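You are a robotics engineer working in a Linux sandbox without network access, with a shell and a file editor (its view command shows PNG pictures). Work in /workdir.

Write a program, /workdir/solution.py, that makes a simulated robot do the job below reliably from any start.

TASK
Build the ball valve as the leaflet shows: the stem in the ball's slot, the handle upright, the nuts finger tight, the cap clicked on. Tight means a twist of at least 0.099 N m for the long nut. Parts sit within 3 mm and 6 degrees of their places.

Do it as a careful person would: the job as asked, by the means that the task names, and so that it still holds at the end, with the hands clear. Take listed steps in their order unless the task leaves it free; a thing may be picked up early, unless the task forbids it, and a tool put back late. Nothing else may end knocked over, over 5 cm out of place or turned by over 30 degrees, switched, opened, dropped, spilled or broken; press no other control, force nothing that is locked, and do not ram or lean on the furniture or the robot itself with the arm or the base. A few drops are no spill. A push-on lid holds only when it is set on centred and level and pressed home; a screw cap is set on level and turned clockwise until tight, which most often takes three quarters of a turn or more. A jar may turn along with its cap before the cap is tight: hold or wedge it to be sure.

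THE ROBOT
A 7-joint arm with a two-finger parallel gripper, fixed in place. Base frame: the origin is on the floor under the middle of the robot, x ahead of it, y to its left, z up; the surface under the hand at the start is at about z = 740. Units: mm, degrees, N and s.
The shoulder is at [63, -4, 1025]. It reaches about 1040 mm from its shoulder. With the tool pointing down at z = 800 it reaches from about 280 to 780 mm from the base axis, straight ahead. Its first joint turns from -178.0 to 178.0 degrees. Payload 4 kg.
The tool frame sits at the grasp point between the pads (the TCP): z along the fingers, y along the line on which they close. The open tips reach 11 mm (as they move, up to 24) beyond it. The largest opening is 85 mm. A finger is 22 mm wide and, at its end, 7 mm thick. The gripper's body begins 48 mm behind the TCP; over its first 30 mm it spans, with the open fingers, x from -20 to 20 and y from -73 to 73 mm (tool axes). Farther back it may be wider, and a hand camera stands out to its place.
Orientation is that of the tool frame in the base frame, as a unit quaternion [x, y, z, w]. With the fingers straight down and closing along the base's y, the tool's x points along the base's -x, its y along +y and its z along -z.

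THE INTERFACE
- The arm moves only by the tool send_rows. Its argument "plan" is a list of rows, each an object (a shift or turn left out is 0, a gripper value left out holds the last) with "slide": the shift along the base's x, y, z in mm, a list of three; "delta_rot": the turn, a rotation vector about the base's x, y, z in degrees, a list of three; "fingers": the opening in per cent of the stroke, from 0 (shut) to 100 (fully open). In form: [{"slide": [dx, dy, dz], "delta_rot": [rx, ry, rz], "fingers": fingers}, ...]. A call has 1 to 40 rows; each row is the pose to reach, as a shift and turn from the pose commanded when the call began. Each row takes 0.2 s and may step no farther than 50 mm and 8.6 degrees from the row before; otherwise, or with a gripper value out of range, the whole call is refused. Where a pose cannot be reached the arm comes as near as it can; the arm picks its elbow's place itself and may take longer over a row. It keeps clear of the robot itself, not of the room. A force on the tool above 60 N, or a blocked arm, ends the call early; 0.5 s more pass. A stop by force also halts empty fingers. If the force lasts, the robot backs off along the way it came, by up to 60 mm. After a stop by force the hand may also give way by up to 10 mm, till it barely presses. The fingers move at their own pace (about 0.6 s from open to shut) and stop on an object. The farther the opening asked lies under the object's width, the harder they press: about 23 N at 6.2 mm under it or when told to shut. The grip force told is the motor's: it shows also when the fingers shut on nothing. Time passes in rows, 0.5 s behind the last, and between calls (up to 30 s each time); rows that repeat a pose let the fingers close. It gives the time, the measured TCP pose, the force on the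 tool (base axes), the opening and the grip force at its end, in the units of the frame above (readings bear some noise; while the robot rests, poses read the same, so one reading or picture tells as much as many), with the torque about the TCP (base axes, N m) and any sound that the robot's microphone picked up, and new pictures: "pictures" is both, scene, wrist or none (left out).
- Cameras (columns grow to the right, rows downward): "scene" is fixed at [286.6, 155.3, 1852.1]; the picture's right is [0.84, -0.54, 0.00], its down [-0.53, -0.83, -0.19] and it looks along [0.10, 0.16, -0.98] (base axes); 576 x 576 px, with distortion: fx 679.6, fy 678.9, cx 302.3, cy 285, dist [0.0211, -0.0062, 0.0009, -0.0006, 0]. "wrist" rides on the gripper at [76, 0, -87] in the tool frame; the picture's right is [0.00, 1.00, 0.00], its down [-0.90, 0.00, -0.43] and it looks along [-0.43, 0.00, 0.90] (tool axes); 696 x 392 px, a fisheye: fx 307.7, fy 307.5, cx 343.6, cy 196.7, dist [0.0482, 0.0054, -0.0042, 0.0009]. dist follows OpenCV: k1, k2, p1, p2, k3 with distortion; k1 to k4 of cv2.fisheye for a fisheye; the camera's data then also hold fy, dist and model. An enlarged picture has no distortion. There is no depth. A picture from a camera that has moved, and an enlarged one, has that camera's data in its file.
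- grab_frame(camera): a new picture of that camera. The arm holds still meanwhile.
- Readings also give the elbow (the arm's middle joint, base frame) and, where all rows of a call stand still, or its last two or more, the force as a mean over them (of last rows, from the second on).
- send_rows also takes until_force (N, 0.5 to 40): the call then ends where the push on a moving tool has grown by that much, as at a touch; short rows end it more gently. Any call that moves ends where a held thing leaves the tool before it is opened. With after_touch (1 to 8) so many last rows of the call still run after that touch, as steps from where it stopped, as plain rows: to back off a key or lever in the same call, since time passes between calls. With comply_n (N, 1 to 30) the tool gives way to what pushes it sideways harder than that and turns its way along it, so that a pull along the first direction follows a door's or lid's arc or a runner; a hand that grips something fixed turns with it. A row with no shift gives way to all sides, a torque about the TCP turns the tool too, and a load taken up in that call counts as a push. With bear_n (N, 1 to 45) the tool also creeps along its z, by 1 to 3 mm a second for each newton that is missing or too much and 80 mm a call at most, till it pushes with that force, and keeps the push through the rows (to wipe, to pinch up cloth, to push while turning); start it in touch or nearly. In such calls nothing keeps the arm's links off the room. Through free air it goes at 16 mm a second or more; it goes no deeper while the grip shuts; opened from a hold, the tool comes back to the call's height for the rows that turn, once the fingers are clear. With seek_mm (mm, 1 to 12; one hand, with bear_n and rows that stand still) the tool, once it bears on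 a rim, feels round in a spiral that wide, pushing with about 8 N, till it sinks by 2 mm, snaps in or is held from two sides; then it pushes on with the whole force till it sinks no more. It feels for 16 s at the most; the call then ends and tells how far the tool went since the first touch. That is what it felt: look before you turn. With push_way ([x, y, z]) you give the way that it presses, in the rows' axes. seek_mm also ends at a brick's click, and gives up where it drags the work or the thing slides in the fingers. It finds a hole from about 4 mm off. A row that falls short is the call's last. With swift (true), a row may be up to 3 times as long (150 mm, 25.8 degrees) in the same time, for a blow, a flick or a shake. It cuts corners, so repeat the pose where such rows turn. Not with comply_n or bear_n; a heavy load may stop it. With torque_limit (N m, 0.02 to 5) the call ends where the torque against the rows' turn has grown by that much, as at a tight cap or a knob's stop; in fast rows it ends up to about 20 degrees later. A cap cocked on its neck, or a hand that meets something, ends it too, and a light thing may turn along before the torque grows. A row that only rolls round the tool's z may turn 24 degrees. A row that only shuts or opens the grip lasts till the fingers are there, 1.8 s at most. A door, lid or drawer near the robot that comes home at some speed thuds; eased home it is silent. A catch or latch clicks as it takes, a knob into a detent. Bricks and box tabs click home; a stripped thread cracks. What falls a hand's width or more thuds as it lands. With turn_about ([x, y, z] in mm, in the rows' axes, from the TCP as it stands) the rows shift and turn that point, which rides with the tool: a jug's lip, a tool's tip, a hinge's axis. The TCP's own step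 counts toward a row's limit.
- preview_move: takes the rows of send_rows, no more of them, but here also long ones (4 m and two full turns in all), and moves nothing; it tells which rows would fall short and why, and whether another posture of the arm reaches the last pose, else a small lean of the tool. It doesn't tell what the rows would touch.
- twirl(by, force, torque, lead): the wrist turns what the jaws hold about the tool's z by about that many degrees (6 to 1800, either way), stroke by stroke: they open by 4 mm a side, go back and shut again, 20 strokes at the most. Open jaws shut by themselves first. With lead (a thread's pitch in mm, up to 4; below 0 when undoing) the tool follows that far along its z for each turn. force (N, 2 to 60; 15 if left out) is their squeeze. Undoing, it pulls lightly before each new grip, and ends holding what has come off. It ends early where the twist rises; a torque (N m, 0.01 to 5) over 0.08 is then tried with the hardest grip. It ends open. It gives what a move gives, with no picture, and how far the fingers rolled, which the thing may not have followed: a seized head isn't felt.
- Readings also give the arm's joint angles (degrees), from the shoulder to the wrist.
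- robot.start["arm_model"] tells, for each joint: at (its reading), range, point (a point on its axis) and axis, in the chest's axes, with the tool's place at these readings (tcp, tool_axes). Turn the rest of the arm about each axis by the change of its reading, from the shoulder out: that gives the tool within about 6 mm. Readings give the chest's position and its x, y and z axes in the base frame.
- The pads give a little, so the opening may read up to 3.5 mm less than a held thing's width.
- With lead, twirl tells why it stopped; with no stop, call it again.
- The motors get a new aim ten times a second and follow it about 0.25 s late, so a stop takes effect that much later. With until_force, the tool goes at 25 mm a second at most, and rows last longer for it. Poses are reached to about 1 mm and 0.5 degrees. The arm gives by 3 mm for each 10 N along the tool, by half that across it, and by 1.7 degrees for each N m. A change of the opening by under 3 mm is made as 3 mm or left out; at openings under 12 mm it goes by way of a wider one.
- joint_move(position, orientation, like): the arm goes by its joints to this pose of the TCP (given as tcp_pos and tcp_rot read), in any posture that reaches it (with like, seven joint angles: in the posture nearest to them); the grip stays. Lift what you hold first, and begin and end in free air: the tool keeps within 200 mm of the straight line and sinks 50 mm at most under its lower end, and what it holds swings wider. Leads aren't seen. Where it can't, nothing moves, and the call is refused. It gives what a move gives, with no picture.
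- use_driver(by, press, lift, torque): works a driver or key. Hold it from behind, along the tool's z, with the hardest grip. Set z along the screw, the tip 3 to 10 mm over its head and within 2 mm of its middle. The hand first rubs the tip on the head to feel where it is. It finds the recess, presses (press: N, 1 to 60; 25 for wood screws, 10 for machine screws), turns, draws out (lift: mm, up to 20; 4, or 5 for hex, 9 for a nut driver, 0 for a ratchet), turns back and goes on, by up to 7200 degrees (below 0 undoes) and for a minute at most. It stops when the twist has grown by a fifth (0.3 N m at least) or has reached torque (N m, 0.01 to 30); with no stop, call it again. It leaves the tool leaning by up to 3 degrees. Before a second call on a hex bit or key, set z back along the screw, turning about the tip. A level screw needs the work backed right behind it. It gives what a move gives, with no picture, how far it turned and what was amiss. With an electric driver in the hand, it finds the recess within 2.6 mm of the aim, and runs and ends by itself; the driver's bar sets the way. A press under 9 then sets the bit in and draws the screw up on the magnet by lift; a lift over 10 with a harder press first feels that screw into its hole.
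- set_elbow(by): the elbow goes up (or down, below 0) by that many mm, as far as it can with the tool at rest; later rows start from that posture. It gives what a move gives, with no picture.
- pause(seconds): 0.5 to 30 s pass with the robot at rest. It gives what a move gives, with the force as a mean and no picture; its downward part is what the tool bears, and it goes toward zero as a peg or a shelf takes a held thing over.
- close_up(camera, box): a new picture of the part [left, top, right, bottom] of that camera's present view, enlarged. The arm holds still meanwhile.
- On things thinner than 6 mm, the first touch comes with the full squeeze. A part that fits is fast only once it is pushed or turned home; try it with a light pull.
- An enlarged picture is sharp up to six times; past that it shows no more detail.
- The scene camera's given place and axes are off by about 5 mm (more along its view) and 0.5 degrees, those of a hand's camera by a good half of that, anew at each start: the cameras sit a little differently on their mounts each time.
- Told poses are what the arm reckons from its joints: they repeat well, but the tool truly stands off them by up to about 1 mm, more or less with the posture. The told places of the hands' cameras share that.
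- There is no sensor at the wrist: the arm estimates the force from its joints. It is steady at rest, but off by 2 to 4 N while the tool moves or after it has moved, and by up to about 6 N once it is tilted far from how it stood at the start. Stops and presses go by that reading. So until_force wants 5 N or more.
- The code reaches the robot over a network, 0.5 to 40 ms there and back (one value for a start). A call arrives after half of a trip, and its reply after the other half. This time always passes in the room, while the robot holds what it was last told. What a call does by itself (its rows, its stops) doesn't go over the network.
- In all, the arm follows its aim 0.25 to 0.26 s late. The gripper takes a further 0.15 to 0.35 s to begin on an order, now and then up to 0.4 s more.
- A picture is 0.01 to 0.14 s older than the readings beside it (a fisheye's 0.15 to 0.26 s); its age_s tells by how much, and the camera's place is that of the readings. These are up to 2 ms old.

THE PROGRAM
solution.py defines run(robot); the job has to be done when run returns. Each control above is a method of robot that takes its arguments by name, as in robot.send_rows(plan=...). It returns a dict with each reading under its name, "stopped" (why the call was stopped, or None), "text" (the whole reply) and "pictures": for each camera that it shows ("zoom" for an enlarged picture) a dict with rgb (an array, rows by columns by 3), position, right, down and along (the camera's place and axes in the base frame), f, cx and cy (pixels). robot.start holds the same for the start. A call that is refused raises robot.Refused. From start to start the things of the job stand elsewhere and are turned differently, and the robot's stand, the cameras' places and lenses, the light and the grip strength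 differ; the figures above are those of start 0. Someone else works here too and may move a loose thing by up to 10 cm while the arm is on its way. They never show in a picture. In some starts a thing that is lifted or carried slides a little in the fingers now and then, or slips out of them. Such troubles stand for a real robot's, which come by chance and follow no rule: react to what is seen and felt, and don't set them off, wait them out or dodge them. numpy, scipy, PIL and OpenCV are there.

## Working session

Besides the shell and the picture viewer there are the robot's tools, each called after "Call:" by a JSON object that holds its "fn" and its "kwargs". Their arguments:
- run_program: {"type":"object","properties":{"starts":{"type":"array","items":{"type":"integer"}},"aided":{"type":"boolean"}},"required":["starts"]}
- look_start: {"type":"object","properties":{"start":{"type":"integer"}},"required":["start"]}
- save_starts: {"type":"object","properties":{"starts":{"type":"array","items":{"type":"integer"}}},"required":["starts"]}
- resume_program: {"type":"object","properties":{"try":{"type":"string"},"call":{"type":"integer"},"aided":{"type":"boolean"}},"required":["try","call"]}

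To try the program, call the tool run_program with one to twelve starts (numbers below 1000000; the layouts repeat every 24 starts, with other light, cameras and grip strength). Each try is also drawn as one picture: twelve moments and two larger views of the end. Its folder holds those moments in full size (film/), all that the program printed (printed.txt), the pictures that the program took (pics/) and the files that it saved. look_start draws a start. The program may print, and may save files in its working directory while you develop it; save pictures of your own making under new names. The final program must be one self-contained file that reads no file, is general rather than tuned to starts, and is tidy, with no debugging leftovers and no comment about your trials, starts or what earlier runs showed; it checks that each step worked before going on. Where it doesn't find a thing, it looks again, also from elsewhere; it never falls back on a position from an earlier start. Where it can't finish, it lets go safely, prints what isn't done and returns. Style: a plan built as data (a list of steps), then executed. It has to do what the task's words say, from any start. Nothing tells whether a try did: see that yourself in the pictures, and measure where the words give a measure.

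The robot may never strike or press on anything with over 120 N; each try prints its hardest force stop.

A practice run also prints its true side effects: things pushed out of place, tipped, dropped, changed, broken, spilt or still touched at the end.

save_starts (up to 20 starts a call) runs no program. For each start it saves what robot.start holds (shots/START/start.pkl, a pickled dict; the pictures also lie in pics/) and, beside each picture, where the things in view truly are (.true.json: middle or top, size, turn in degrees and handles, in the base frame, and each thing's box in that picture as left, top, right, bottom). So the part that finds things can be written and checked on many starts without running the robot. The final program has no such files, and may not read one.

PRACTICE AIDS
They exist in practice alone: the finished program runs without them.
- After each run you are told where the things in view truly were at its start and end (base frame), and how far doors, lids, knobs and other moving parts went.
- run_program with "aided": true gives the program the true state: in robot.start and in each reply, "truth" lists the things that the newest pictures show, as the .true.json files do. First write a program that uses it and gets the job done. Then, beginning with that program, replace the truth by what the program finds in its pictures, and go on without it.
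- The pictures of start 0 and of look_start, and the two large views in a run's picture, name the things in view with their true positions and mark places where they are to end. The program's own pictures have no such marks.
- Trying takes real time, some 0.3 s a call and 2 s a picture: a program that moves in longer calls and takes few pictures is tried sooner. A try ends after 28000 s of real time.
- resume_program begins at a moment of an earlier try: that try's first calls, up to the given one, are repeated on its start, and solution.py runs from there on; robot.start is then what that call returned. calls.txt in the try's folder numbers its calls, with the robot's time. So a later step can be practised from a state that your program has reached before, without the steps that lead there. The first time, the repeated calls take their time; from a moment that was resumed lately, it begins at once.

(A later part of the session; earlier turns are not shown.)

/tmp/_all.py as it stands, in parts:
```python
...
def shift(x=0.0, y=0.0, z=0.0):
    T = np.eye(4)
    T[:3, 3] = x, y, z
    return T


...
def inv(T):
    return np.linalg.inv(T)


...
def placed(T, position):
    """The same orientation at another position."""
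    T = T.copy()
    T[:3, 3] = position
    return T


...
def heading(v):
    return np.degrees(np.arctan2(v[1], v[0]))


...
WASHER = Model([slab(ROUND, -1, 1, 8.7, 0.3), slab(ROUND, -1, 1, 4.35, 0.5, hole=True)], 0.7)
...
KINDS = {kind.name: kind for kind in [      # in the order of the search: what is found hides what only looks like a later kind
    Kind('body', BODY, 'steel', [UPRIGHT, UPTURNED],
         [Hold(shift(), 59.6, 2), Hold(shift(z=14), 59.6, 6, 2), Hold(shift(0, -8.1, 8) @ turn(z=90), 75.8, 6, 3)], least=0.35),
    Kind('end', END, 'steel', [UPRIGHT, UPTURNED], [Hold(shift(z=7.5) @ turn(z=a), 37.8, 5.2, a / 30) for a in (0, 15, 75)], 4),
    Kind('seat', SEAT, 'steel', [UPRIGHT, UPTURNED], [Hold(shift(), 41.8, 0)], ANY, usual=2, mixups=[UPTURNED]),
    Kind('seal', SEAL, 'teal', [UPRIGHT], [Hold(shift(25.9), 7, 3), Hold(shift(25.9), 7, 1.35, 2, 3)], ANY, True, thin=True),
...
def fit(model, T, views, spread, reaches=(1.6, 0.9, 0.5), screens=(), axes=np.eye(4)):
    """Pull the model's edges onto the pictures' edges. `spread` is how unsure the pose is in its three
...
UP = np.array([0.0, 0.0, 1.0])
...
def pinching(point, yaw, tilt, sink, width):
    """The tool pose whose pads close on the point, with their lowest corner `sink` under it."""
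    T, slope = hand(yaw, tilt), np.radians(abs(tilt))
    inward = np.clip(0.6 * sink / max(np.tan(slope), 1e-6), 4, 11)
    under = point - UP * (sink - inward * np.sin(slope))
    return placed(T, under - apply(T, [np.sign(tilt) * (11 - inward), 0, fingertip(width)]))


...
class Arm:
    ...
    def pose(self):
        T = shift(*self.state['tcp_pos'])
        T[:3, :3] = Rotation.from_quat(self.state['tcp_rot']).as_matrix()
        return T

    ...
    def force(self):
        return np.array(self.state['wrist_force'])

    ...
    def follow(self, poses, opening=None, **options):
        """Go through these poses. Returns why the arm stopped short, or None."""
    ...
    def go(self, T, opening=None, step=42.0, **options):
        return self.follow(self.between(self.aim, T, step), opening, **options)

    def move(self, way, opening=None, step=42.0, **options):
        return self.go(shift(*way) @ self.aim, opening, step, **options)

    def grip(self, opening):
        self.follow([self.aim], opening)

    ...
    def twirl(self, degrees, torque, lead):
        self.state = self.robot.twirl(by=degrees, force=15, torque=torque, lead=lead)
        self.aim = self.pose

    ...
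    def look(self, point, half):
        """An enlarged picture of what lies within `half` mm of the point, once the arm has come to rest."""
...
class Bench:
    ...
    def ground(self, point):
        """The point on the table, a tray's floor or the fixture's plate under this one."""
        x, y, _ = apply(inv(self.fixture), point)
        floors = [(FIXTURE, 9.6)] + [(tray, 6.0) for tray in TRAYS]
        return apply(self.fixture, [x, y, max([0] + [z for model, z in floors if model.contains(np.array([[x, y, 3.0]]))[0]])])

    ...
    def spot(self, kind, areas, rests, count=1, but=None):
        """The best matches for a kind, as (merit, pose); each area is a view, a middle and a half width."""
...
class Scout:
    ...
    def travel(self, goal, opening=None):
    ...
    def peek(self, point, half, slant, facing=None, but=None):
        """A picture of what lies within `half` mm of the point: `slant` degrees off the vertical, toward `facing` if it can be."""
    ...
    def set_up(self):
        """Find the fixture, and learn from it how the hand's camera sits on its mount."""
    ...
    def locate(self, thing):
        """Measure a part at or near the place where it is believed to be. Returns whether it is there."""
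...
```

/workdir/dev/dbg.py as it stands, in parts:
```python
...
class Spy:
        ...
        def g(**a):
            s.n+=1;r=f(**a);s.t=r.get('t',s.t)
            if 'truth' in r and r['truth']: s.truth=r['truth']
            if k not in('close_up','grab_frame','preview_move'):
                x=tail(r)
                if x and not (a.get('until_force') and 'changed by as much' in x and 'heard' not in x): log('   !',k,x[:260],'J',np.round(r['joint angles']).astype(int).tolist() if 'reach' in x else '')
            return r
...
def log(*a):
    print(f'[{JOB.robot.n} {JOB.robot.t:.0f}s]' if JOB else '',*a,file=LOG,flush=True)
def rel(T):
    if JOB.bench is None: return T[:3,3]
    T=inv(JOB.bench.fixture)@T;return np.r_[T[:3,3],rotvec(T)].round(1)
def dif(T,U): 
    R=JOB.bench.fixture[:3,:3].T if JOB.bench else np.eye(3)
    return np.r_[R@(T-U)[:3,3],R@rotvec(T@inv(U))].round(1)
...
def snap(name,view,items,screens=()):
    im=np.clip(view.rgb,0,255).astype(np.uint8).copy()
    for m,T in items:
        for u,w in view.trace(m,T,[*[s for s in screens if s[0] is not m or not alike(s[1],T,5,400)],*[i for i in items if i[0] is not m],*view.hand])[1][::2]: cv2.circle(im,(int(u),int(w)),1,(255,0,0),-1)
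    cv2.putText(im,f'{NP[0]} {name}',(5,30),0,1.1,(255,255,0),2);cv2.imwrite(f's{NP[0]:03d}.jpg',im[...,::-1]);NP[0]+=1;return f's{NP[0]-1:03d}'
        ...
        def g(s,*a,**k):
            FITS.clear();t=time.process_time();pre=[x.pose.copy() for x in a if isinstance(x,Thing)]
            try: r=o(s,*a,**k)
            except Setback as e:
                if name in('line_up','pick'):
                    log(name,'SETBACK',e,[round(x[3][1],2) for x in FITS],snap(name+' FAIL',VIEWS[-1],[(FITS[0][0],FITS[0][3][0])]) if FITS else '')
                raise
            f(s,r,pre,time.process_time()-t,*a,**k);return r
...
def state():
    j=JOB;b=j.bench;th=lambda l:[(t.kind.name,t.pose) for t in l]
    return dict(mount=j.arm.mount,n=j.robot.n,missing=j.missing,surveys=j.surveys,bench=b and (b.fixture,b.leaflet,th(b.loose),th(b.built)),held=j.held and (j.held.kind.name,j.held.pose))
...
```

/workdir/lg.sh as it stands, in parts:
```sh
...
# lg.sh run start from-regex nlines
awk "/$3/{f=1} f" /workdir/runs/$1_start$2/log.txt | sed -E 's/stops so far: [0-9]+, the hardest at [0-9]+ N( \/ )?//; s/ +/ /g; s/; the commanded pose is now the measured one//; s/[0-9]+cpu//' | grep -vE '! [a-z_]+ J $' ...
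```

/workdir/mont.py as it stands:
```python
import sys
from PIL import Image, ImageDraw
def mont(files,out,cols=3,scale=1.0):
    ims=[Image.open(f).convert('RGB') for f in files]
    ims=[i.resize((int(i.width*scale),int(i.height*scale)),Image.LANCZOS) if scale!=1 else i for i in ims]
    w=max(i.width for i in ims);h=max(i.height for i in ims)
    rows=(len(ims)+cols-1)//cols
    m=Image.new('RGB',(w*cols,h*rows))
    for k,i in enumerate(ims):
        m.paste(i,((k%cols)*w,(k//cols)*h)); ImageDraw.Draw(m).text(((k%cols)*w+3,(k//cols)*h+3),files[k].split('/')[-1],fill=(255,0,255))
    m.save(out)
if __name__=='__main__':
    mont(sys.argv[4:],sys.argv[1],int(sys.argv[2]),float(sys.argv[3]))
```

View /tmp/a.png

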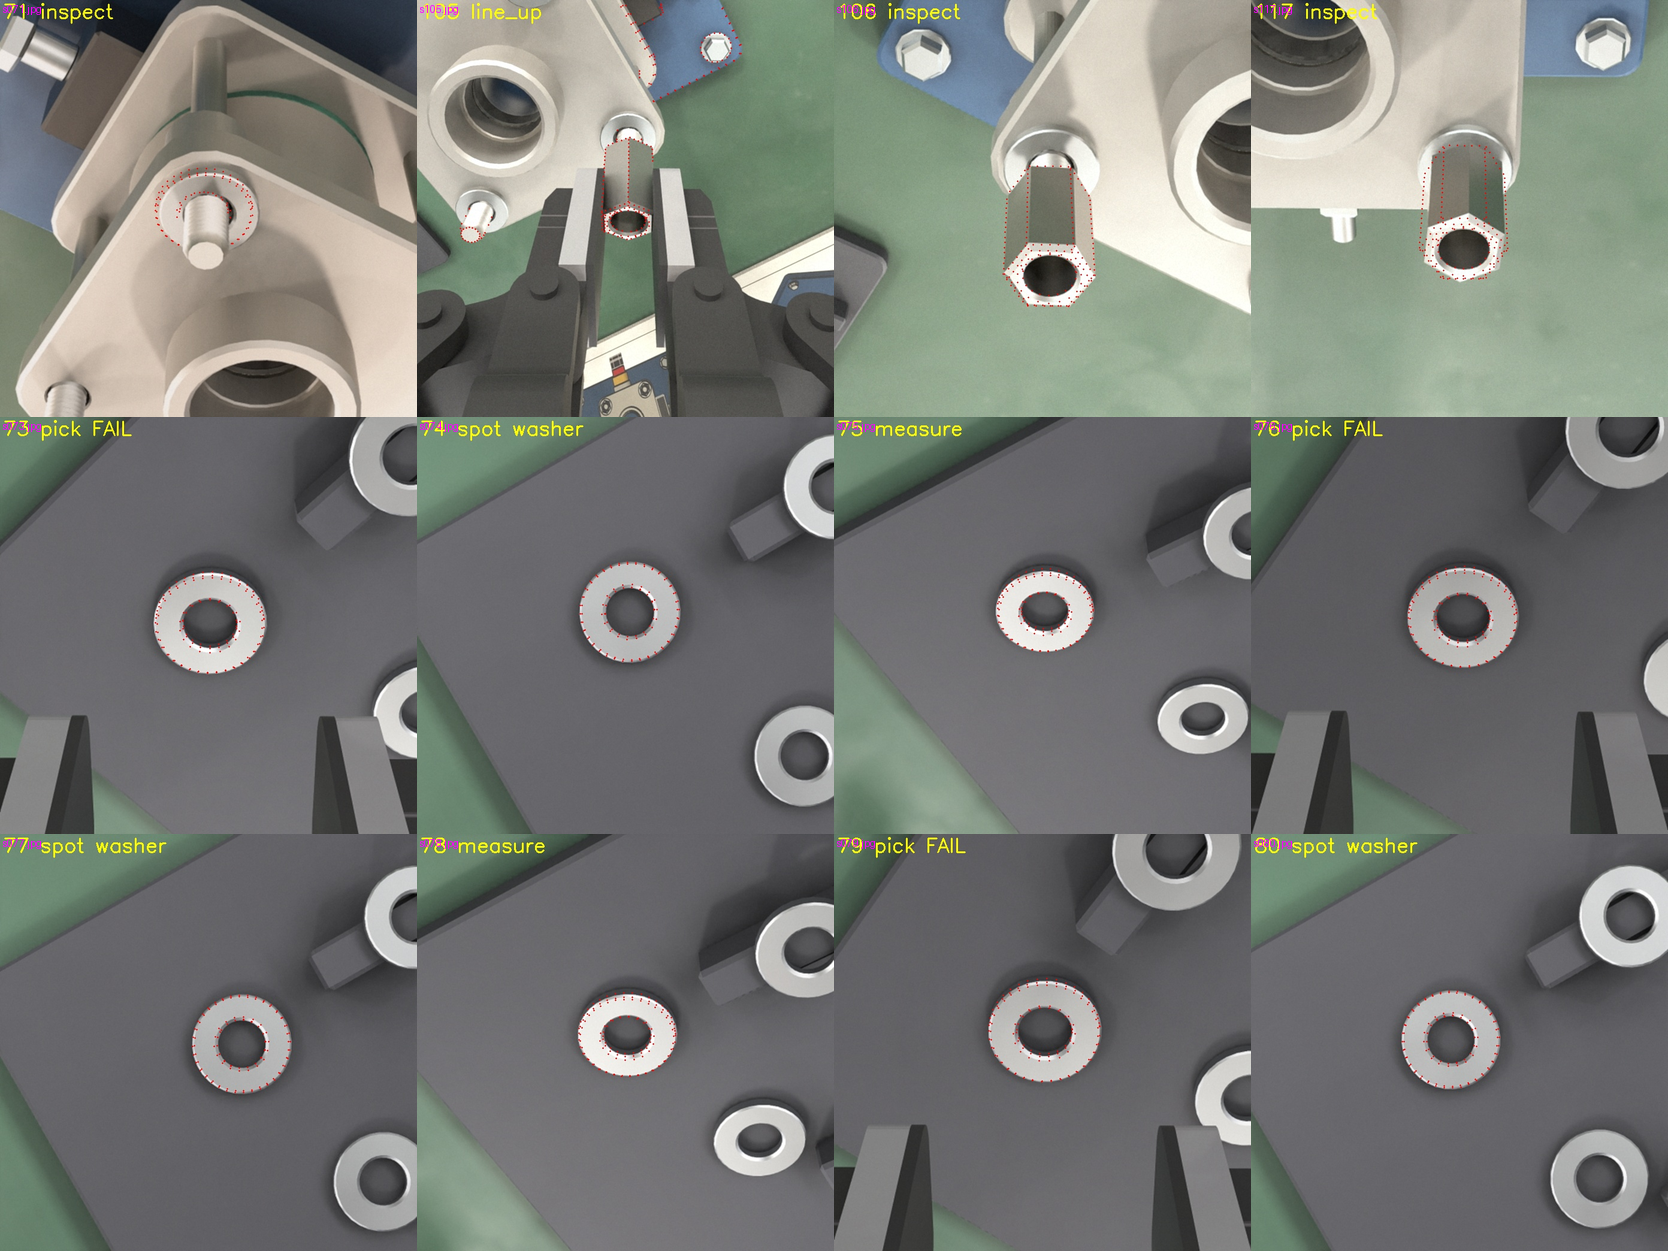

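```bash
cd /workdir; cat dev/e17.py; ls -d runs/02[56]*; for d in runs/026_start*; do echo $d; grep -v guarded $d/log.txt | tail -n +14 | grep -vE "spot|measure|survey" | sed -E 's/ +/ /g' | cut -c1-150 | head -14; done | head -70
```

```text
def EXP(job):
    job.missing=Counter(washer=4);job.set_up();arm=job.arm;b=job.bench;kind=KINDS['washer']
    ws=[t for t in b.loose if rel(t.pose)[2]<10]
    ws=[t for t in ws if job.locate(t) and rel(t.pose)[2]<7.5]
    place=PLAN[9][2]
    w=max(ws,key=lambda t:-rel(t.pose)[1]);home=w.pose.copy()
    S=[(d,c) for c in ((17.5,14.2),(17,13.7),(16.3,13.1),(15,),(14,)) for d in (3,5)]
    for d,c in S*4:
        try:
            v=job.peek(w.place,45,0);f=b.spot(kind,[(v,b.ground(w.place),35)],kind.rests,but=w);w.pose=placed(f[0][1],np.r_[f[0][1][:2,3],home[2,3]])
            w.pose,_=fit(WASHER,placed(home,w.place),[v],(2,2,.01,.01,.01,.01))
            g,_=job.plan_fit(w,place)
            if angle_between(g.pose[:3,2],-UP)>3: log('X tilt');break
            job.travel(g.pose@shift(z=-25),23)
            arm.go(shift(z=-d-.6)@g.pose,step=5)
            z=lambda:f'z{dif(arm.pose,g.pose)[2]} op{arm.opening} g{arm.state["grip_force"]}'
            o=[z()]
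            for k in c: arm.grip(k);o.append(z())
            arm.move(UP*(d+20),step=10);o.append('LIFT '+z())
            arm.follow([shift(*b.fixture[:3,0]*x)@arm.aim for x in (40,80,120,80,40,0)*3]);o.append(f'op{arm.opening}')
            ok=15<arm.opening<18 and arm.state['grip_force']>4
            log('TRY',d,c,' | '.join(o),'OK' if ok else 'fail')
            if ok: arm.go(shift(*(home-w.pose)[:3,3]+UP)@g.pose,step=6);w.pose=home.copy()
            arm.grip(24);arm.move(UP*30)
        except (Setback,TypeError,IndexError) as e: log('X',e)
runs/025_start14
runs/025_start15
runs/025_start4
runs/026_start14
runs/026_start15
runs/026_start2
runs/026_start4
runs/026_start14
[69 102s] plan_fit w17.4 o27.4 pick yaw -176 tilt 0 roll 17 -> [-29. 29. 97.7] yaw 180 tilt -0 roll -11 1cpu
[75 116s] TRY 3 (17.5, 14.2) z-0.8 op23.2 g0.3 | z-0.6 op17.6 g11.4 | z2.0 op13.9 g0.6 | LIFT z25.0 op13.9 g0.1 | op13.9 fail
[80 121s] plan_fit w17.4 o27.4 pick yaw -176 tilt 0 roll 18 -> [-29. 29. 97.7] yaw 180 tilt -0 roll -11 1cpu
[86 134s] TRY 5 (17.5, 14.2) z-0.8 op22.8 g0.1 | z-0.7 op16.3 g5.3 | z-0.7 op16.3 g18.4 | LIFT z20.0 op16.3 g18.4 | op16.3 OK
[92 141s] plan_fit w17.4 o27.4 pick yaw -176 tilt 0 roll 17 -> [-29. 29. 97.7] yaw 180 tilt -0 roll -11 1cpu
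[98 156s] TRY 3 (17, 13.7) z-0.8 op22.8 g0.3 | z-0.5 op17.2 g0.1 | z-0.5 op16.3 g18.4 | LIFT z21.2 op16.3 g18.9 | op16.3 OK
[104 162s] plan_fit w17.4 o27.4 pick yaw -176 tilt 0 roll 17 -> [-29. 29. 97.7] yaw 180 tilt -0 roll -11 1cpu
[110 174s] TRY 5 (17, 13.7) z-0.8 op23.2 g0.1 | z-0.7 op25.6 g4.6 | z-0.3 op16.3 g18.6 | LIFT z18.3 op16.3 g18.6 | op16.3 OK
[116 181s] plan_fit w17.4 o27.4 pick yaw -176 tilt 0 roll 17 -> [-29. 29. 97.7] yaw 180 tilt -0 roll -11 1cpu
[122 193s] TRY 3 (16.3, 13.1) z-0.8 op22.8 g0.1 | z-0.7 op23.2 g0.1 | z-0.2 op16.3 g18.5 | LIFT z11.5 op10.0 g0.1 | op13.2 fail
[127 197s] plan_fit w17.4 o27.4 pick yaw -176 tilt 0 roll 18 -> [-29. 29. 97.7] yaw 180 tilt -0 roll -11 1cpu
[133 209s] TRY 5 (16.3, 13.1) z-0.7 op22.8 g0.1 | z-0.5 op16.8 g10.4 | z-0.4 op16.3 g18.1 | LIFT z10.8 op12.8 g0.1 | op12.8 fail
[138 214s] plan_fit w17.4 o27.4 pick yaw -176 tilt 0 roll 18 -> [-29. 29. 97.7] yaw 180 tilt -0 roll -11 1cpu
[143 226s] TRY 3 (15,) z-0.7 op23.2 g0.1 | z-0.6 op16.3 g18.6 | LIFT z19.8 op16.3 g19.0 | op16.3 OK
runs/026_start15
[69 106s] TRY 3 (17.5, 14.2) z-0.2 op23.7 g0.0 | z0.0 op17.7 g1.8 | z0.0 op17.7 g15.0 | LIFT z19.6 op17.7 g14.7 | op17.7 OK
[75 113s] plan_fit w17.4 o27.4 pick yaw 153 tilt 0 roll -7 -> [-29. 29. 97.7] yaw 150 tilt -0 roll -37 1cpu
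[81 126s] TRY 5 (17.5, 14.2) z-0.2 op23.1 g0.0 | z-0.1 op17.7 g5.8 | z-0.1 op17.7 g15.0 | LIFT z11.2 op11.1 g0.1 | op14.1 fail
[86 131s] plan_fit w17.4 o27.4 pick yaw 153 tilt 0 roll -7 -> [-29. 29. 97.7] yaw 150 tilt -0 roll -37 1cpu
[92 144s] TRY 3 (17, 13.7) z-0.5 op23.1 g0.1 | z0.0 op16.8 g0.0 | z0.0 op16.5 g15.7 | LIFT z19.6 op16.5 g14.8 | op16.5 OK
[98 150s] plan_fit w17.4 o27.4 pick yaw 153 tilt 0 roll -7 -> [-29. 29. 97.7] yaw 150 tilt -0 roll -37 1cpu
[104 163s] TRY 5 (17, 13.7) z-0.4 op22.8 g0.1 | z0.0 op17.1 g1.2 | z-0.2 op16.5 g16.2 | LIFT z20.2 op16.5 g15.7 | op16.5 OK
[110 169s] plan_fit w17.4 o27.4 pick yaw 153 tilt 0 roll -7 -> [-29. 29. 97.7] yaw 150 tilt -0 roll -37 1cpu
[116 181s] TRY 3 (16.3, 13.1) z-0.4 op23.1 g0.0 | z-0.2 op16.5 g8.8 | z-0.2 op16.5 g16.0 | LIFT z18.8 op16.5 g15.6 | op16.5 OK
[122 187s] plan_fit w17.4 o27.4 pick yaw 153 tilt 0 roll -7 -> [-29. 29. 97.7] yaw 150 tilt -0 roll -37 1cpu
[128 202s] TRY 5 (16.3, 13.1) z-0.3 op22.8 g0.1 | z0.0 op16.5 g0.7 | z0.1 op16.5 g15.5 | LIFT z25.6 op16.5 g15.0 | op16.5 OK
[134 211s] plan_fit w17.4 o27.4 pick yaw 153 tilt 0 roll -7 -> [-29. 29. 97.7] yaw 150 tilt -0 roll -37 1cpu
[139 223s] TRY 3 (15,) z-0.4 op23.7 g0.4 | z-0.1 op16.5 g15.8 | LIFT z19.2 op16.5 g15.5 | op16.5 OK
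[145 229s] plan_fit w17.4 o27.4 pick yaw 153 tilt 0 roll -7 -> [-29. 29. 97.7] yaw 150 tilt -0 roll -37 1cpu
runs/026_start2
[69 100s] TRY 3 (17.5, 14.2) z-1.0 op23.2 g0.2 | z-0.7 op17.6 g1.2 | z-0.7 op17.6 g18.2 | LIFT z9.4 op10.8 g0.0 | op14.4 fail
[74 105s] plan_fit w17.4 o27.4 pick yaw -180 tilt 0 roll 12 -> [-29. 29. 97.7] yaw -180 tilt 0 roll -7 1cpu
[80 118s] TRY 5 (17.5, 14.2) z-1.0 op22.8 g0.1 | z-0.9 op17.6 g2.2 | z-0.9 op17.6 g16.8 | LIFT z18.1 op10.8 g0.0 | op13.6 fail
[85 123s] plan_fit w17.4 o27.4 pick yaw -180 tilt 0 roll 12 -> [-29. 29. 97.7] yaw -180 tilt 0 roll -7 1cpu
[91 136s] TRY 3 (17, 13.7) z-1.1 op23.6 g0.1 | z-0.8 op17.6 g5.8 | z-0.5 op17.6 g16.8 | LIFT z10.3 op12.8 g0.3 | op13.2 fail
[96 142s] plan_fit w17.4 o27.4 pick yaw -180 tilt 0 roll 12 -> [-29. 29. 97.7] yaw -180 tilt 0 roll -7 2cpu
[102 154s] TRY 5 (17, 13.7) z-1.1 op23.6 g0.1 | z-0.7 op16.8 g2.6 | z-0.7 op16.4 g17.5 | LIFT z18.9 op16.4 g17.7 | op16.4 OK
[108 161s] plan_fit w17.4 o27.4 pick yaw -180 tilt 0 roll 13 -> [-29. 29. 97.7] yaw -180 tilt 0 roll -7 2cpu
[114 173s] TRY 3 (16.3, 13.1) z-1.0 op23.2 g0.5 | z-0.8 op16.8 g4.2 | z-0.8 op16.4 g18.2 | LIFT z19.2 op16.4 g18.2 | op16.4 OK
[120 179s] plan_fit w17.4 o27.4 pick yaw -180 tilt 0 roll 13 -> [-29. 29. 97.7] yaw -180 tilt 0 roll -7 2cpu
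[126 193s] TRY 5 (16.3, 13.1) z-1.2 op23.6 g0.4 | z-0.7 op16.4 g8.4 | z-0.7 op16.4 g18.9 | LIFT z15.6 op10.0 g0.1 | op12.8 fail
[131 198s] plan_fit w17.4 o27.4 pick yaw -180 tilt 0 roll 14 -> [-29. 29. 97.7] yaw -180 tilt 0 roll -7 2cpu
[136 209s] TRY 3 (15,) z-1.3 op23.2 g0.1 | z-0.4 op16.4 g17.9 | LIFT z11.2 op15.2 g0.1 | op15.2 fail
[141 214s] plan_fit w17.4 o27.4 pick yaw -180 tilt 0 roll 14 -> [-29. 29. 97.7] yaw -180 tilt 0 roll -7 2cpu
runs/026_start4
[68 97s] TRY 3 (17.5, 14.2) z-0.6 op23.6 g0.1 | z0.0 op17.6 g9.5 | z0.0 op17.6 g18.0 | LIFT z10.0 op10.8 g0.0 | op14.8 fail
[73 102s] plan_fit w17.4 o27.4 pick yaw -177 tilt 0 roll 12 -> [-29. 29. 97.7] yaw 180 tilt -0 roll -17 1cpu
[79 115s] TRY 5 (17.5, 14.2) z-0.7 op23.2 g0.2 | z-0.4 op16.8 g8.9 | z-0.2 op16.8 g18.1 | LIFT z15.2 op10.4 g0.1 | op14.0 fail
[84 119s] plan_fit w17.4 o27.4 pick yaw -177 tilt 0 roll 12 -> [-29. 29. 97.7] yaw 180 tilt -0 roll -17 2cpu
[90 133s] TRY 3 (17, 13.7) z-0.9 op23.2 g0.0 | z-0.7 op16.8 g0.0 | z-0.7 op16.4 g16.9 | LIFT z19.9 op16.4 g17.6 | op16.4 OK
[96 140s] plan_fit w17.4 o27.4 pick yaw -177 tilt 0 roll 12 -> [-29. 29. 97.7] yaw 180 tilt -0 roll -17 1cpu
[102 153s] TRY 5 (17, 13.7) z-0.7 op22.4 g0.2 | z-0.1 op16.4 g9.9 | z0.0 op16.4 g17.9 | LIFT z13.2 op13.2 g0.1 | op14.0 fail
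[107 157s] plan_fit w17.4 o27.4 pick yaw -177 tilt 0 roll 12 -> [-29. 29. 97.7] yaw 180 tilt -0 roll -17 2cpu
[113 170s] TRY 3 (16.3, 13.1) z-0.7 op22.8 g0.2 | z-0.2 op16.4 g9.5 | z-0.1 op16.4 g17.6 | LIFT z10.1 op12.8 g0.1 | op12.8 fail
[118 176s] plan_fit w17.4 o27.4 pick yaw -177 tilt 0 roll 13 -> [-29. 29. 97.7] yaw 180 tilt -0 roll -17 1cpu
[124 190s] TRY 5 (16.3, 13.1) z-0.8 op23.6 g0.3 | z-0.3 op16.8 g0.6 | z-0.3 op16.8 g17.2 | LIFT z18.4 op16.8 g16.8 | op16.8 OK
[130 197s] plan_fit w17.4 o27.4 pick yaw -177 tilt 0 roll 12 -> [-29. 29. 97.7] yaw 180 tilt -0 roll -17 2cpu
[135 209s] TRY 3 (15,) z-0.7 op23.2 g0.0 | z-0.6 op16.8 g18.5 | LIFT z19.0 op16.8 g18.4 | op16.8 OK
[141 215s] plan_fit w17.4 o27.4 pick yaw -177 tilt 0 roll 12 -> [-29. 29. 97.7] yaw 180 tilt -0 roll -17 2cpu
```

```bash
cd /workdir/dev; cat mkx.sh; cat > e18.py <<'E'
def EXP(job):
    job.missing=Counter(washer=4);job.set_up();arm=job.arm;b=job.bench;kind=KINDS['washer']
    ws=[t for t in b.loose if rel(t.pose)[2]<11]
    ws=[t for t in ws if job.locate(t) and rel(t.pose)[2]<9.5]
    w=max(ws,key=lambda t:-rel(t.pose)[1]);home=w.pose.copy()
    yaw=heading(b.fixture[:3,1])+180
    S=[('a',3,(17.0,)),('a',3,(16.5,)),('a',3,(16.0,)),('a',1.0,(17,13.7)),('a',8,(17,13.7)),('t',3,4),('t',3,9),('a',1.0,(16.5,))]
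    floor=None
    for m,d,c in S*3:
        try:
            v=job.peek(w.place,45,0);f=b.spot(kind,[(v,b.ground(w.place),35)],kind.rests,but=w);w.pose=placed(f[0][1],np.r_[f[0][1][:2,3],home[2,3]])
            w.pose,_=fit(WASHER,placed(home,w.place),[v],(2,2,.01,.01,.01,.01))
            G=pinching(w.place,yaw,0,1,17.4)
            job.travel(G@shift(z=-25),23)
            if floor is None:
                arm.go(shift(z=-5)@G,step=3);job.robot.pause(seconds=.5);arm.go(arm.aim);floor=arm.pose[2,3]+.3;log('floor',floor-G[2,3],arm.force);arm.go(G@shift(z=-10))
            G[2,3]=floor
            arm.go(shift(z=-d)@G,step=4);arm.go(arm.aim)
            z=lambda:f'z{dif(arm.pose,G)[2]} F{arm.force[2]:.0f} op{arm.opening} g{arm.state["grip_force"]}'
            o=[z()]
            if m=='a':
                for k in c: arm.grip(k);o.append(z())
                arm.follow([arm.aim]*3);o.append(z())
            else:
                arm.state=job.robot.twirl(by=-6,force=c,lead=-0.1);arm.aim=arm.pose;o.append(z())
            if arm.state['grip_force']>1: snap(f'{m}{d}{c}',arm.look(w.place,12),[])
            arm.move(UP*(d+20),step=10);o.append('LIFT '+z())
            arm.follow([shift(*b.fixture[:3,0]*x)@arm.aim for x in (40,80,40,0)*2]);o.append(f'op{arm.opening} g{arm.state["grip_force"]}')
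            v=arm.look(w.place+UP*20,14);Hp=arm.pose@inv(G)@w.pose;ag=fit(WASHER,Hp,[v],(2,1,2,3,3,3))[1];nm=snap('lifted',v,[])
            ok=ag>.45
            log('TRY',m,d,c,' | '.join(o),round(ag,2),nm,'OK' if ok else 'fail')
            if ok: arm.go(shift(*(home-w.pose)[:3,3]+UP)@G,step=6);w.pose=home.copy()
            arm.grip(24);arm.move(UP*30)
        except (Setback,TypeError,IndexError,job.robot.Refused) as e: log('X',repr(e))
E
./mkx.sh e18.py
```

```text
#!/bin/bash
# mkx.sh eNN.py "dict(...)" -> solution.py running EXP(job)
cd /workdir/dev; cat src/*.py dbg.py $1 > ../solution.py; echo "CFG=dict(${2:-dict()},exp=1)" >> ../solution.py; python3 -m py_compile ../solution.py
```

Call:
{"fn": "run_program", "kwargs": {"starts": [7,2,4,5], "aided": true}}

```text
start 7: the program ran to its end; ended at 592 s after 446 calls; force stops 0; side effects: none; picture: runs/028_start7/film.png
truly, at the start (base frame, mm): body seal middle [317.0, 566.0, 755.0], turned -45.0 degrees; body seal middle [262.0, 622.0, 755.0], turned -45.0 degrees; ball seat middle [266.0, 338.0, 746.0], turned 101.0 degrees; ball seat middle [225.0, 409.0, 745.0], turned -46.0 degrees; slotted ball middle [290.0, 491.0, 756.0], turned -86.0 degrees; centre body middle [353.0, 250.0, 763.0], turned -115.0 degrees; upper valve end middle [97.0, 509.0, 755.0], turned 125.0 degrees; stud washer middle [559.0, 332.0, 755.0], turned -45.0 degrees; stud washer middle [567.0, 286.0, 747.0], turned -42.0 degrees; stud washer middle [530.0, 295.0, 747.0], turned -50.0 degrees; stud washer middle [665.0, 226.0, 755.0], turned -45.0 degrees; valve stem middle [450.0, 202.0, 752.0], turned -45.0 degrees; gland ring middle [477.0, 181.0, 757.0], turned -45.0 degrees; wing handle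 middle [513.0, 144.0, 781.0], turned -45.0 degrees; long nut middle [367.0, 132.0, 746.0], turned -137.0 degrees; long nut middle [589.0, 54.0, 746.0], turned 90.0 degrees
truly, at the end (base frame, mm): body seal middle [317.0, 566.0, 755.0], turned -45.0 degrees; body seal middle [262.0, 622.0, 755.0], turned -45.0 degrees; ball seat middle [266.0, 338.0, 746.0], turned 101.0 degrees; ball seat middle [225.0, 409.0, 745.0], turned -46.0 degrees; slotted ball middle [290.0, 491.0, 756.0], turned -86.0 degrees; centre body middle [353.0, 250.0, 763.0], turned -115.0 degrees; upper valve end middle [97.0, 509.0, 755.0], turned 125.0 degrees; stud washer middle [559.0, 332.0, 755.0], turned -45.0 degrees; stud washer middle [567.0, 286.0, 747.0], turned -42.0 degrees; stud washer middle [529.0, 295.0, 747.0], turned -45.0 degrees; stud washer middle [665.0, 226.0, 755.0], turned -45.0 degrees; valve stem middle [450.0, 202.0, 752.0], turned -45.0 degrees; gland ring middle [477.0, 181.0, 757.0], turned -45.0 degrees; wing handle middle [513.0, 144.0, 781.0], turned -45.0 degrees; long nut middle [367.0, 132.0, 746.0], turned -137.0 degrees; long nut middle [589.0, 54.0, 746.0], turned 90.0 degrees

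start 2: the program ran to its end; ended at 566 s after 446 calls; force stops 0; side effects: none; picture: runs/028_start2/film.png
truly, at the start (base frame, mm): body seal middle [317.0, 566.0, 755.0], turned -45.0 degrees; body seal middle [262.0, 622.0, 755.0], turned -45.0 degrees; ball seat middle [221.0, 342.0, 746.0], turned -57.0 degrees; ball seat middle [224.0, 555.0, 745.0], turned -70.0 degrees; slotted ball middle [166.0, 673.0, 756.0], turned 64.0 degrees; centre body middle [261.0, 458.0, 763.0], turned -125.0 degrees; upper valve end middle [95.0, 456.0, 755.0], turned -83.0 degrees; stud washer middle [559.0, 332.0, 755.0], turned -45.0 degrees; stud washer middle [535.0, 298.0, 747.0], turned -56.0 degrees; stud washer middle [633.0, 243.0, 747.0], turned -46.0 degrees; stud washer middle [602.0, 286.0, 747.0], turned -57.0 degrees; valve stem middle [436.0, 214.0, 752.0], turned -45.0 degrees; gland ring middle [477.0, 181.0, 757.0], turned -45.0 degrees; wing handle middle [513.0, 144.0, 781.0], turned -45.0 degrees; long nut middle [428.0, 527.0, 746.0], turned 164.0 degrees; long nut middle [401.0, 233.0, 750.0], turned 141.0 degrees
truly, at the end (base frame, mm): body seal middle [317.0, 566.0, 755.0], turned -45.0 degrees; body seal middle [262.0, 622.0, 755.0], turned -45.0 degrees; ball seat middle [221.0, 342.0, 746.0], turned -57.0 degrees; ball seat middle [224.0, 555.0, 745.0], turned -70.0 degrees; slotted ball middle [166.0, 673.0, 756.0], turned 64.0 degrees; centre body middle [261.0, 458.0, 763.0], turned -125.0 degrees; upper valve end middle [95.0, 456.0, 755.0], turned -83.0 degrees; stud washer middle [559.0, 332.0, 755.0], turned -45.0 degrees; stud washer middle [535.0, 297.0, 747.0], turned -44.0 degrees; stud washer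 middle [633.0, 243.0, 747.0], turned -46.0 degrees; stud washer middle [602.0, 286.0, 747.0], turned -57.0 degrees; valve stem middle [436.0, 214.0, 752.0], turned -45.0 degrees; gland ring middle [477.0, 181.0, 757.0], turned -45.0 degrees; wing handle middle [513.0, 144.0, 781.0], turned -45.0 degrees; long nut middle [428.0, 527.0, 746.0], turned 164.0 degrees; long nut middle [401.0, 233.0, 750.0], turned 141.0 degrees

start 4: the program ran to its end; ended at 671 s after 438 calls; force stops 0; side effects: none; picture: runs/028_start4/film.png
truly, at the start (base frame, mm): body seal middle [248.0, 639.0, 755.0], turned -49.0 degrees; body seal middle [191.0, 692.0, 755.0], turned -45.0 degrees; ball seat middle [221.0, 300.0, 746.0], turned -59.0 degrees; ball seat middle [193.0, 568.0, 745.0], turned -73.0 degrees; slotted ball middle [251.0, 409.0, 756.0], turned 147.0 degrees; centre body middle [348.0, 588.0, 763.0], turned 28.0 degrees; upper valve end middle [132.0, 464.0, 755.0], turned -89.0 degrees; stud washer middle [466.0, 368.0, 747.0], turned -26.0 degrees; stud washer middle [502.0, 332.0, 747.0], turned -53.0 degrees; stud washer middle [559.0, 332.0, 755.0], turned -45.0 degrees; stud washer middle [595.0, 296.0, 755.0], turned -48.0 degrees; valve stem middle [366.0, 285.0, 752.0], turned -45.0 degrees; gland ring middle [406.0, 252.0, 757.0], turned -45.0 degrees; wing handle middle [443.0, 215.0, 781.0], turned -45.0 degrees; long nut middle [668.0, 256.0, 746.0], turned 31.0 degrees; long nut middle [542.0, 289.0, 752.0], turned 160.0 degrees
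truly, at the end (base frame, mm): body seal middle [248.0, 639.0, 755.0], turned -49.0 degrees; body seal middle [191.0, 692.0, 755.0], turned -45.0 degrees; ball seat middle [221.0, 300.0, 746.0], turned -59.0 degrees; ball seat middle [193.0, 568.0, 745.0], turned -73.0 degrees; slotted ball middle [251.0, 409.0, 756.0], turned 147.0 degrees; centre body middle [348.0, 588.0, 763.0], turned 28.0 degrees; upper valve end middle [132.0, 464.0, 755.0], turned -89.0 degrees; stud washer middle [466.0, 368.0, 747.0], turned -26.0 degrees; stud washer middle [503.0, 331.0, 747.0], turned 0.0 degrees; stud washer middle [559.0, 332.0, 755.0], turned -45.0 degrees; stud washer middle [595.0, 296.0, 755.0], turned -48.0 degrees; gland ring middle [406.0, 252.0, 757.0], turned -45.0 degrees; wing handle middle [443.0, 215.0, 781.0], turned -45.0 degrees; long nut middle [668.0, 256.0, 746.0], turned 31.0 degrees; long nut middle [592.0, 228.0, 746.0], turned -35.0 degrees; long nut middle [493.0, 492.0, 746.0], turned -153.0 degrees

start 5: the program ran to its end; ended at 582 s after 453 calls; force stops 0; side effects: none; picture: runs/028_start5/film.png
truly, at the start (base frame, mm): body seal middle [286.0, 666.0, 755.0], turned -47.0 degrees; body seal middle [227.0, 728.0, 755.0], turned -45.0 degrees; ball seat middle [324.0, 722.0, 746.0], turned -54.0 degrees; ball seat middle [173.0, 634.0, 745.0], turned -38.0 degrees; slotted ball middle [375.0, 616.0, 756.0], turned -140.0 degrees; centre body middle [217.0, 553.0, 763.0], turned -151.0 degrees; upper valve end middle [48.0, 620.0, 755.0], turned 89.0 degrees; stud washer middle [497.0, 418.0, 747.0], turned -50.0 degrees; stud washer middle [554.0, 379.0, 747.0], turned -42.0 degrees; stud washer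 middle [581.0, 335.0, 747.0], turned -39.0 degrees; stud washer middle [629.0, 332.0, 755.0], turned -45.0 degrees; valve stem middle [401.0, 320.0, 752.0], turned -45.0 degrees; gland ring middle [441.0, 287.0, 757.0], turned -45.0 degrees; wing handle middle [478.0, 250.0, 781.0], turned -45.0 degrees; long nut middle [370.0, 350.0, 746.0], turned 180.0 degrees; long nut middle [654.0, 264.0, 746.0], turned -20.0 degrees
truly, at the end (base frame, mm): body seal middle [286.0, 666.0, 755.0], turned -47.0 degrees; body seal middle [227.0, 728.0, 755.0], turned -45.0 degrees; ball seat middle [324.0, 722.0, 746.0], turned -54.0 degrees; ball seat middle [173.0, 634.0, 745.0], turned -38.0 degrees; slotted ball middle [375.0, 616.0, 756.0], turned -140.0 degrees; centre body middle [217.0, 553.0, 763.0], turned -151.0 degrees; upper valve end middle [48.0, 620.0, 755.0], turned 89.0 degrees; stud washer middle [497.0, 417.0, 747.0], turned -45.0 degrees; stud washer middle [554.0, 379.0, 747.0], turned -42.0 degrees; stud washer middle [581.0, 335.0, 747.0], turned -39.0 degrees; stud washer middle [629.0, 332.0, 755.0], turned -45.0 degrees; valve stem middle [401.0, 320.0, 752.0], turned -45.0 degrees; gland ring middle [441.0, 287.0, 757.0], turned -45.0 degrees; wing handle middle [478.0, 250.0, 781.0], turned -45.0 degrees; long nut middle [370.0, 350.0, 746.0], turned 180.0 degrees; long nut middle [654.0, 264.0, 746.0], turned -20.0 degrees
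```

```bash
cd /workdir; for s in 7 2 4 5; do grep -E "floor|\] X" runs/028_start$s/log.txt | head -3;  grep TRY runs/028_start$s/log.txt | sed -E 's/^\[[^]]*\] TRY //' | awk '{k=$1" "$2" "$3; r[k]=r[k]" "$NF} END{for(k in r) printf "%s:%s; ", k, r[k]; print ""}'; done; grep TRY runs/028_start7/log.txt | sed -E 's/^\[[^]]*\] TRY //' | cut -c1-220 | head -16
```

```text
[68 103s] floor 0.8549767082623703 [-4.2 -2.4 13. ]
t 3 9: fail fail fail; a 3 (17.0,): fail OK fail; a 3 (16.5,): fail fail fail; a 3 (16.0,): OK fail fail; a 1.0 (16.5,): fail OK OK; a 8 (17,: fail OK OK; a 1.0 (17,: fail fail fail; t 3 4: fail fail fail; 
[68 96s] floor -0.6905720236084107 [-2.7 -3.   9.9]
t 3 9: fail fail fail; a 3 (17.0,): OK fail fail; a 3 (16.5,): OK OK OK; a 3 (16.0,): fail OK fail; a 1.0 (16.5,): OK fail OK; a 8 (17,: OK OK OK; a 1.0 (17,: fail OK fail; t 3 4: fail fail fail; 
[67 101s] floor -0.5587803535800049 [-0.5 -2.   5.8]
t 3 9: fail fail fail; a 3 (17.0,): OK fail OK; a 3 (16.5,): fail OK OK; a 3 (16.0,): fail OK OK; a 1.0 (16.5,): OK fail OK; a 8 (17,: fail OK OK; a 1.0 (17,: fail OK OK; t 3 4: fail fail fail; 
[68 99s] floor -0.7791225404123452 [-1.6 -1.   5.4]
t 3 9: fail fail fail; a 3 (17.0,): fail fail OK; a 3 (16.5,): OK OK OK; a 3 (16.0,): OK OK fail; a 1.0 (16.5,): fail OK OK; a 8 (17,: OK OK fail; a 1.0 (17,: OK fail OK; t 3 4: fail fail fail; 
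a 3 (17.0,) z-0.6 F8 op22.8 g0.1 | z-0.6 F7 op26.7 g0.9 | z0.0 F7 op17.5 g1.9 | LIFT z11.8 F0 op16.8 g0.1 | op16.8 g0.0 0.1 s010 fail
a 3 (16.5,) z-0.3 F5 op22.8 g0.6 | z0.0 F6 op17.2 g0.8 | z0.0 F6 op17.2 g0.7 | LIFT z20.3 F-0 op16.8 g0.0 | op16.8 g0.0 0.15 s012 fail
a 3 (16.0,) z-0.4 F7 op22.8 g0.0 | z0.0 F6 op16.8 g6.9 | z0.0 F6 op16.8 g8.1 | LIFT z19.6 F-1 op16.8 g7.7 | op16.8 g7.7 0.78 s015 OK
a 1.0 (17, 13.7) z-0.3 F3 op23.1 g0.1 | z-0.1 F4 op17.2 g0.4 | z-0.1 F4 op16.5 g18.6 | z-0.1 F4 op16.5 g19.3 | LIFT z12.5 F1 op6.9 g0.0 | op13.9 g0.0 0.05 s018 fail
a 8 (17, 13.7) z2.2 F18 op28.4 g6.0 | z4.5 F20 op21.4 g6.2 | z6.3 F23 op17.2 g3.7 | z6.5 F24 op15.8 g3.7 | LIFT z20.3 F1 op13.5 g0.0 | op13.5 g0.0 0.13 s021 fail
t 3 4 z-0.5 F7 op23.1 g0.0 | z2.0 F0 op0.0 g17.0 | LIFT z25.5 F-0 op0.0 g16.5 | op0.0 g17.6 0.0 s024 fail
t 3 9 z-0.4 F6 op23.1 g0.0 | z2.0 F2 op0.0 g15.4 | LIFT z25.3 F1 op0.0 g15.1 | op0.0 g15.3 0.0 s027 fail
a 1.0 (16.5,) z-0.4 F3 op22.8 g0.1 | z-0.1 F4 op16.8 g0.6 | z-0.1 F3 op16.8 g0.7 | LIFT z20.1 F-0 op16.8 g0.0 | op16.8 g0.0 0.17 s029 fail
a 3 (17.0,) z-0.4 F7 op23.1 g0.0 | z-0.1 F8 op16.8 g11.3 | z-0.1 F8 op16.8 g11.7 | LIFT z19.7 F-0 op16.8 g11.3 | op16.8 g11.5 0.82 s032 OK
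a 3 (16.5,) z-0.3 F7 op23.1 g0.1 | z-0.1 F7 op16.8 g0.0 | z-0.1 F7 op16.8 g0.0 | LIFT z19.8 F1 op16.8 g0.0 | op16.5 g0.1 0.12 s034 fail
a 3 (16.0,) z5.0 F15 op25.7 g3.2 | z7.1 F18 op17.2 g2.9 | z7.5 F19 op16.5 g2.1 | LIFT z19.4 F1 op15.5 g0.0 | op15.5 g0.0 0.12 s037 fail
a 1.0 (17, 13.7) z-0.4 F2 op23.1 g0.4 | z-0.2 F2 op17.2 g0.1 | z0.2 F5 op16.5 g18.7 | z0.2 F5 op16.5 g19.4 | LIFT z11.5 F0 op13.9 g0.1 | op13.9 g0.0 0.08 s040 fail
a 8 (17, 13.7) z-0.6 F14 op23.1 g0.5 | z0.0 F15 op16.5 g6.7 | z0.0 F15 op16.5 g6.1 | z0.0 F15 op16.5 g6.0 | LIFT z20.3 F0 op16.5 g6.4 | op16.5 g6.1 0.82 s043 OK
t 3 4 z-0.3 F6 op23.1 g0.1 | z2.2 F1 op0.0 g11.1 | LIFT z14.0 F-1 op0.0 g14.8 | op0.0 g14.7 0.0 s046 fail
t 3 9 z5.4 F15 op26.4 g3.2 | z7.4 F2 op0.0 g16.0 | LIFT z30.3 F-1 op0.0 g15.7 | op0.0 g15.1 0.0 s049 fail
a 1.0 (16.5,) z-0.2 F4 op23.1 g0.2 | z0.0 F2 op18.2 g0.5 | z0.1 F1 op16.5 g0.6 | LIFT z21.5 F-2 op16.5 g0.0 | op16.5 g0.2 0.82 s051 OK
```

```bash
cd /workdir; cat runs/028_start*/log.txt | grep "TRY a" | python3 -c "
import sys,re
R=[]
for l in sys.stdin:
    pre=l.split('| LIFT')[0];d=float(l.split()[4]);z,F,op,g=re.findall(r'z(\S+) F(\S+) op(\S+) g(\S+)',pre)[-1]
    if float(z)<1: R.append((float(g),d,op,l.split()[-1][0]))
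print(' '.join(f'{g}/d{d:.0f}{o}' for g,d,op,o in sorted(R)))"
```

```text
0.0/d3f 0.0/d3f 0.1/d1O 0.1/d3f 0.1/d3f 0.1/d3f 0.2/d1O 0.2/d1f 0.4/d1f 0.6/d1O 0.7/d1O 0.7/d1O 0.7/d1f 0.7/d3f 0.9/d1O 1.0/d3O 1.2/d1O 1.2/d3O 1.3/d3O 1.4/d3O 1.9/d3f 2.7/d3O 2.7/d3O 3.3/d3O 3.6/d3O 4.2/d3O 4.4/d3O 4.5/d1f 5.4/d3O 5.8/d3f 6.0/d8O 6.1/d3f 6.6/d3f 8.1/d3O 8.7/d3O 8.9/d3O 9.3/d3f 9.6/d3O 10.3/d3f 10.5/d3O 11.0/d3O 11.7/d3O 16.5/d8O 17.0/d8O 17.5/d1O 17.7/d1O 17.8/d1f 17.9/d1O 17.9/d1f 18.0/d8O 18.1/d8O 18.2/d8O 18.3/d8O 18.4/d8f 18.6/d1O 18.8/d8O 19.2/d8f 19.3/d1O 19.3/d1f 19.4/d1f 20.9/d8O 24.2/d1O 29.4/d3O
```

```bash
cd /workdir; cat runs/028_start*/log.txt >/dev/null; for s in 7 2 4 5; do grep "TRY a" runs/028_start$s/log.txt | python3 -c "
import sys,re
for l in sys.stdin:
    pre=l.split('| LIFT')[0];z,F,op,g=re.findall(r'z(\S+) F(\S+) op(\S+) g(\S+)',pre)[-1];n=int(l.split()[-2][1:])
    if float(z)<1 and float(g)>1.5: print('$s',n-1,g,l.split()[-1],l.split('LIFT')[1][:40])"; done | sort -k4,4 | awk '$4=="fail" || NR%6==0' | head -20
```

```text
2 41 18.3 OK  z19.8 F1 op16.4 g18.1 | op16.4 g17.7 0.
4 38 16.5 OK  z20.2 F-1 op16.4 g16.3 | op16.4 g16.9 0
4 66 24.2 OK  z21.0 F-1 op16.4 g23.6 | op16.4 g23.7 0
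5 43 18.0 OK  z19.6 F-2 op16.4 g18.6 | op16.4 g18.3 0
7 64 20.9 OK  z21.1 F-1 op16.5 g20.6 | op16.5 g20.6 0
2 50 4.5 fail  z20.0 F-2 op15.2 g0.0 | op15.2 g0.0 0.1
2 58 6.1 fail  z20.4 F0 op17.2 g0.1 | op17.2 g0.0 0.14
4 16 17.8 fail  z11.5 F-1 op10.0 g0.0 | op14.0 g0.1 0.0
4 19 19.2 fail  z20.4 F-1 op16.4 g18.5 | op16.4 g18.9 0
5 31 10.3 fail  z19.3 F-2 op16.8 g0.0 | op16.8 g0.0 0.1
5 40 17.9 fail  z3.5 F-2 op13.6 g0.0 | op13.6 g0.0 0.22
5 60 9.3 fail  z19.5 F-2 op16.4 g0.1 | op16.4 g0.0 0.1
5 66 18.4 fail  z14.7 F-2 op14.0 g0.2 | op14.0 g0.0 0.0
7 17 19.3 fail  z12.5 F1 op6.9 g0.0 | op13.9 g0.0 0.05 
7 39 19.4 fail  z11.5 F0 op13.9 g0.1 | op13.9 g0.0 0.08
7 53 5.8 fail  z19.8 F0 op17.2 g0.1 | op17.2 g0.0 0.11
7 56 6.6 fail  z19.8 F0 op15.8 g0.0 | op15.8 g0.1 0.11
7 9 1.9 fail  z11.8 F0 op16.8 g0.1 | op16.8 g0.0 0.1 
```

```bash
cd /workdir/runs; python3 ../mont.py /tmp/a.png 4 0.62 028_start2/s041.jpg 028_start2/s042.jpg 028_start5/s043.jpg 028_start7/s064.jpg 028_start4/s016.jpg 028_start5/s040.jpg 028_start7/s017.jpg 028_start5/s031.jpg 028_start4/s019.jpg 028_start4/s020.jpg 028_start7/s039.jpg 028_start7/s040.jpg
```

```text
(no output)
```

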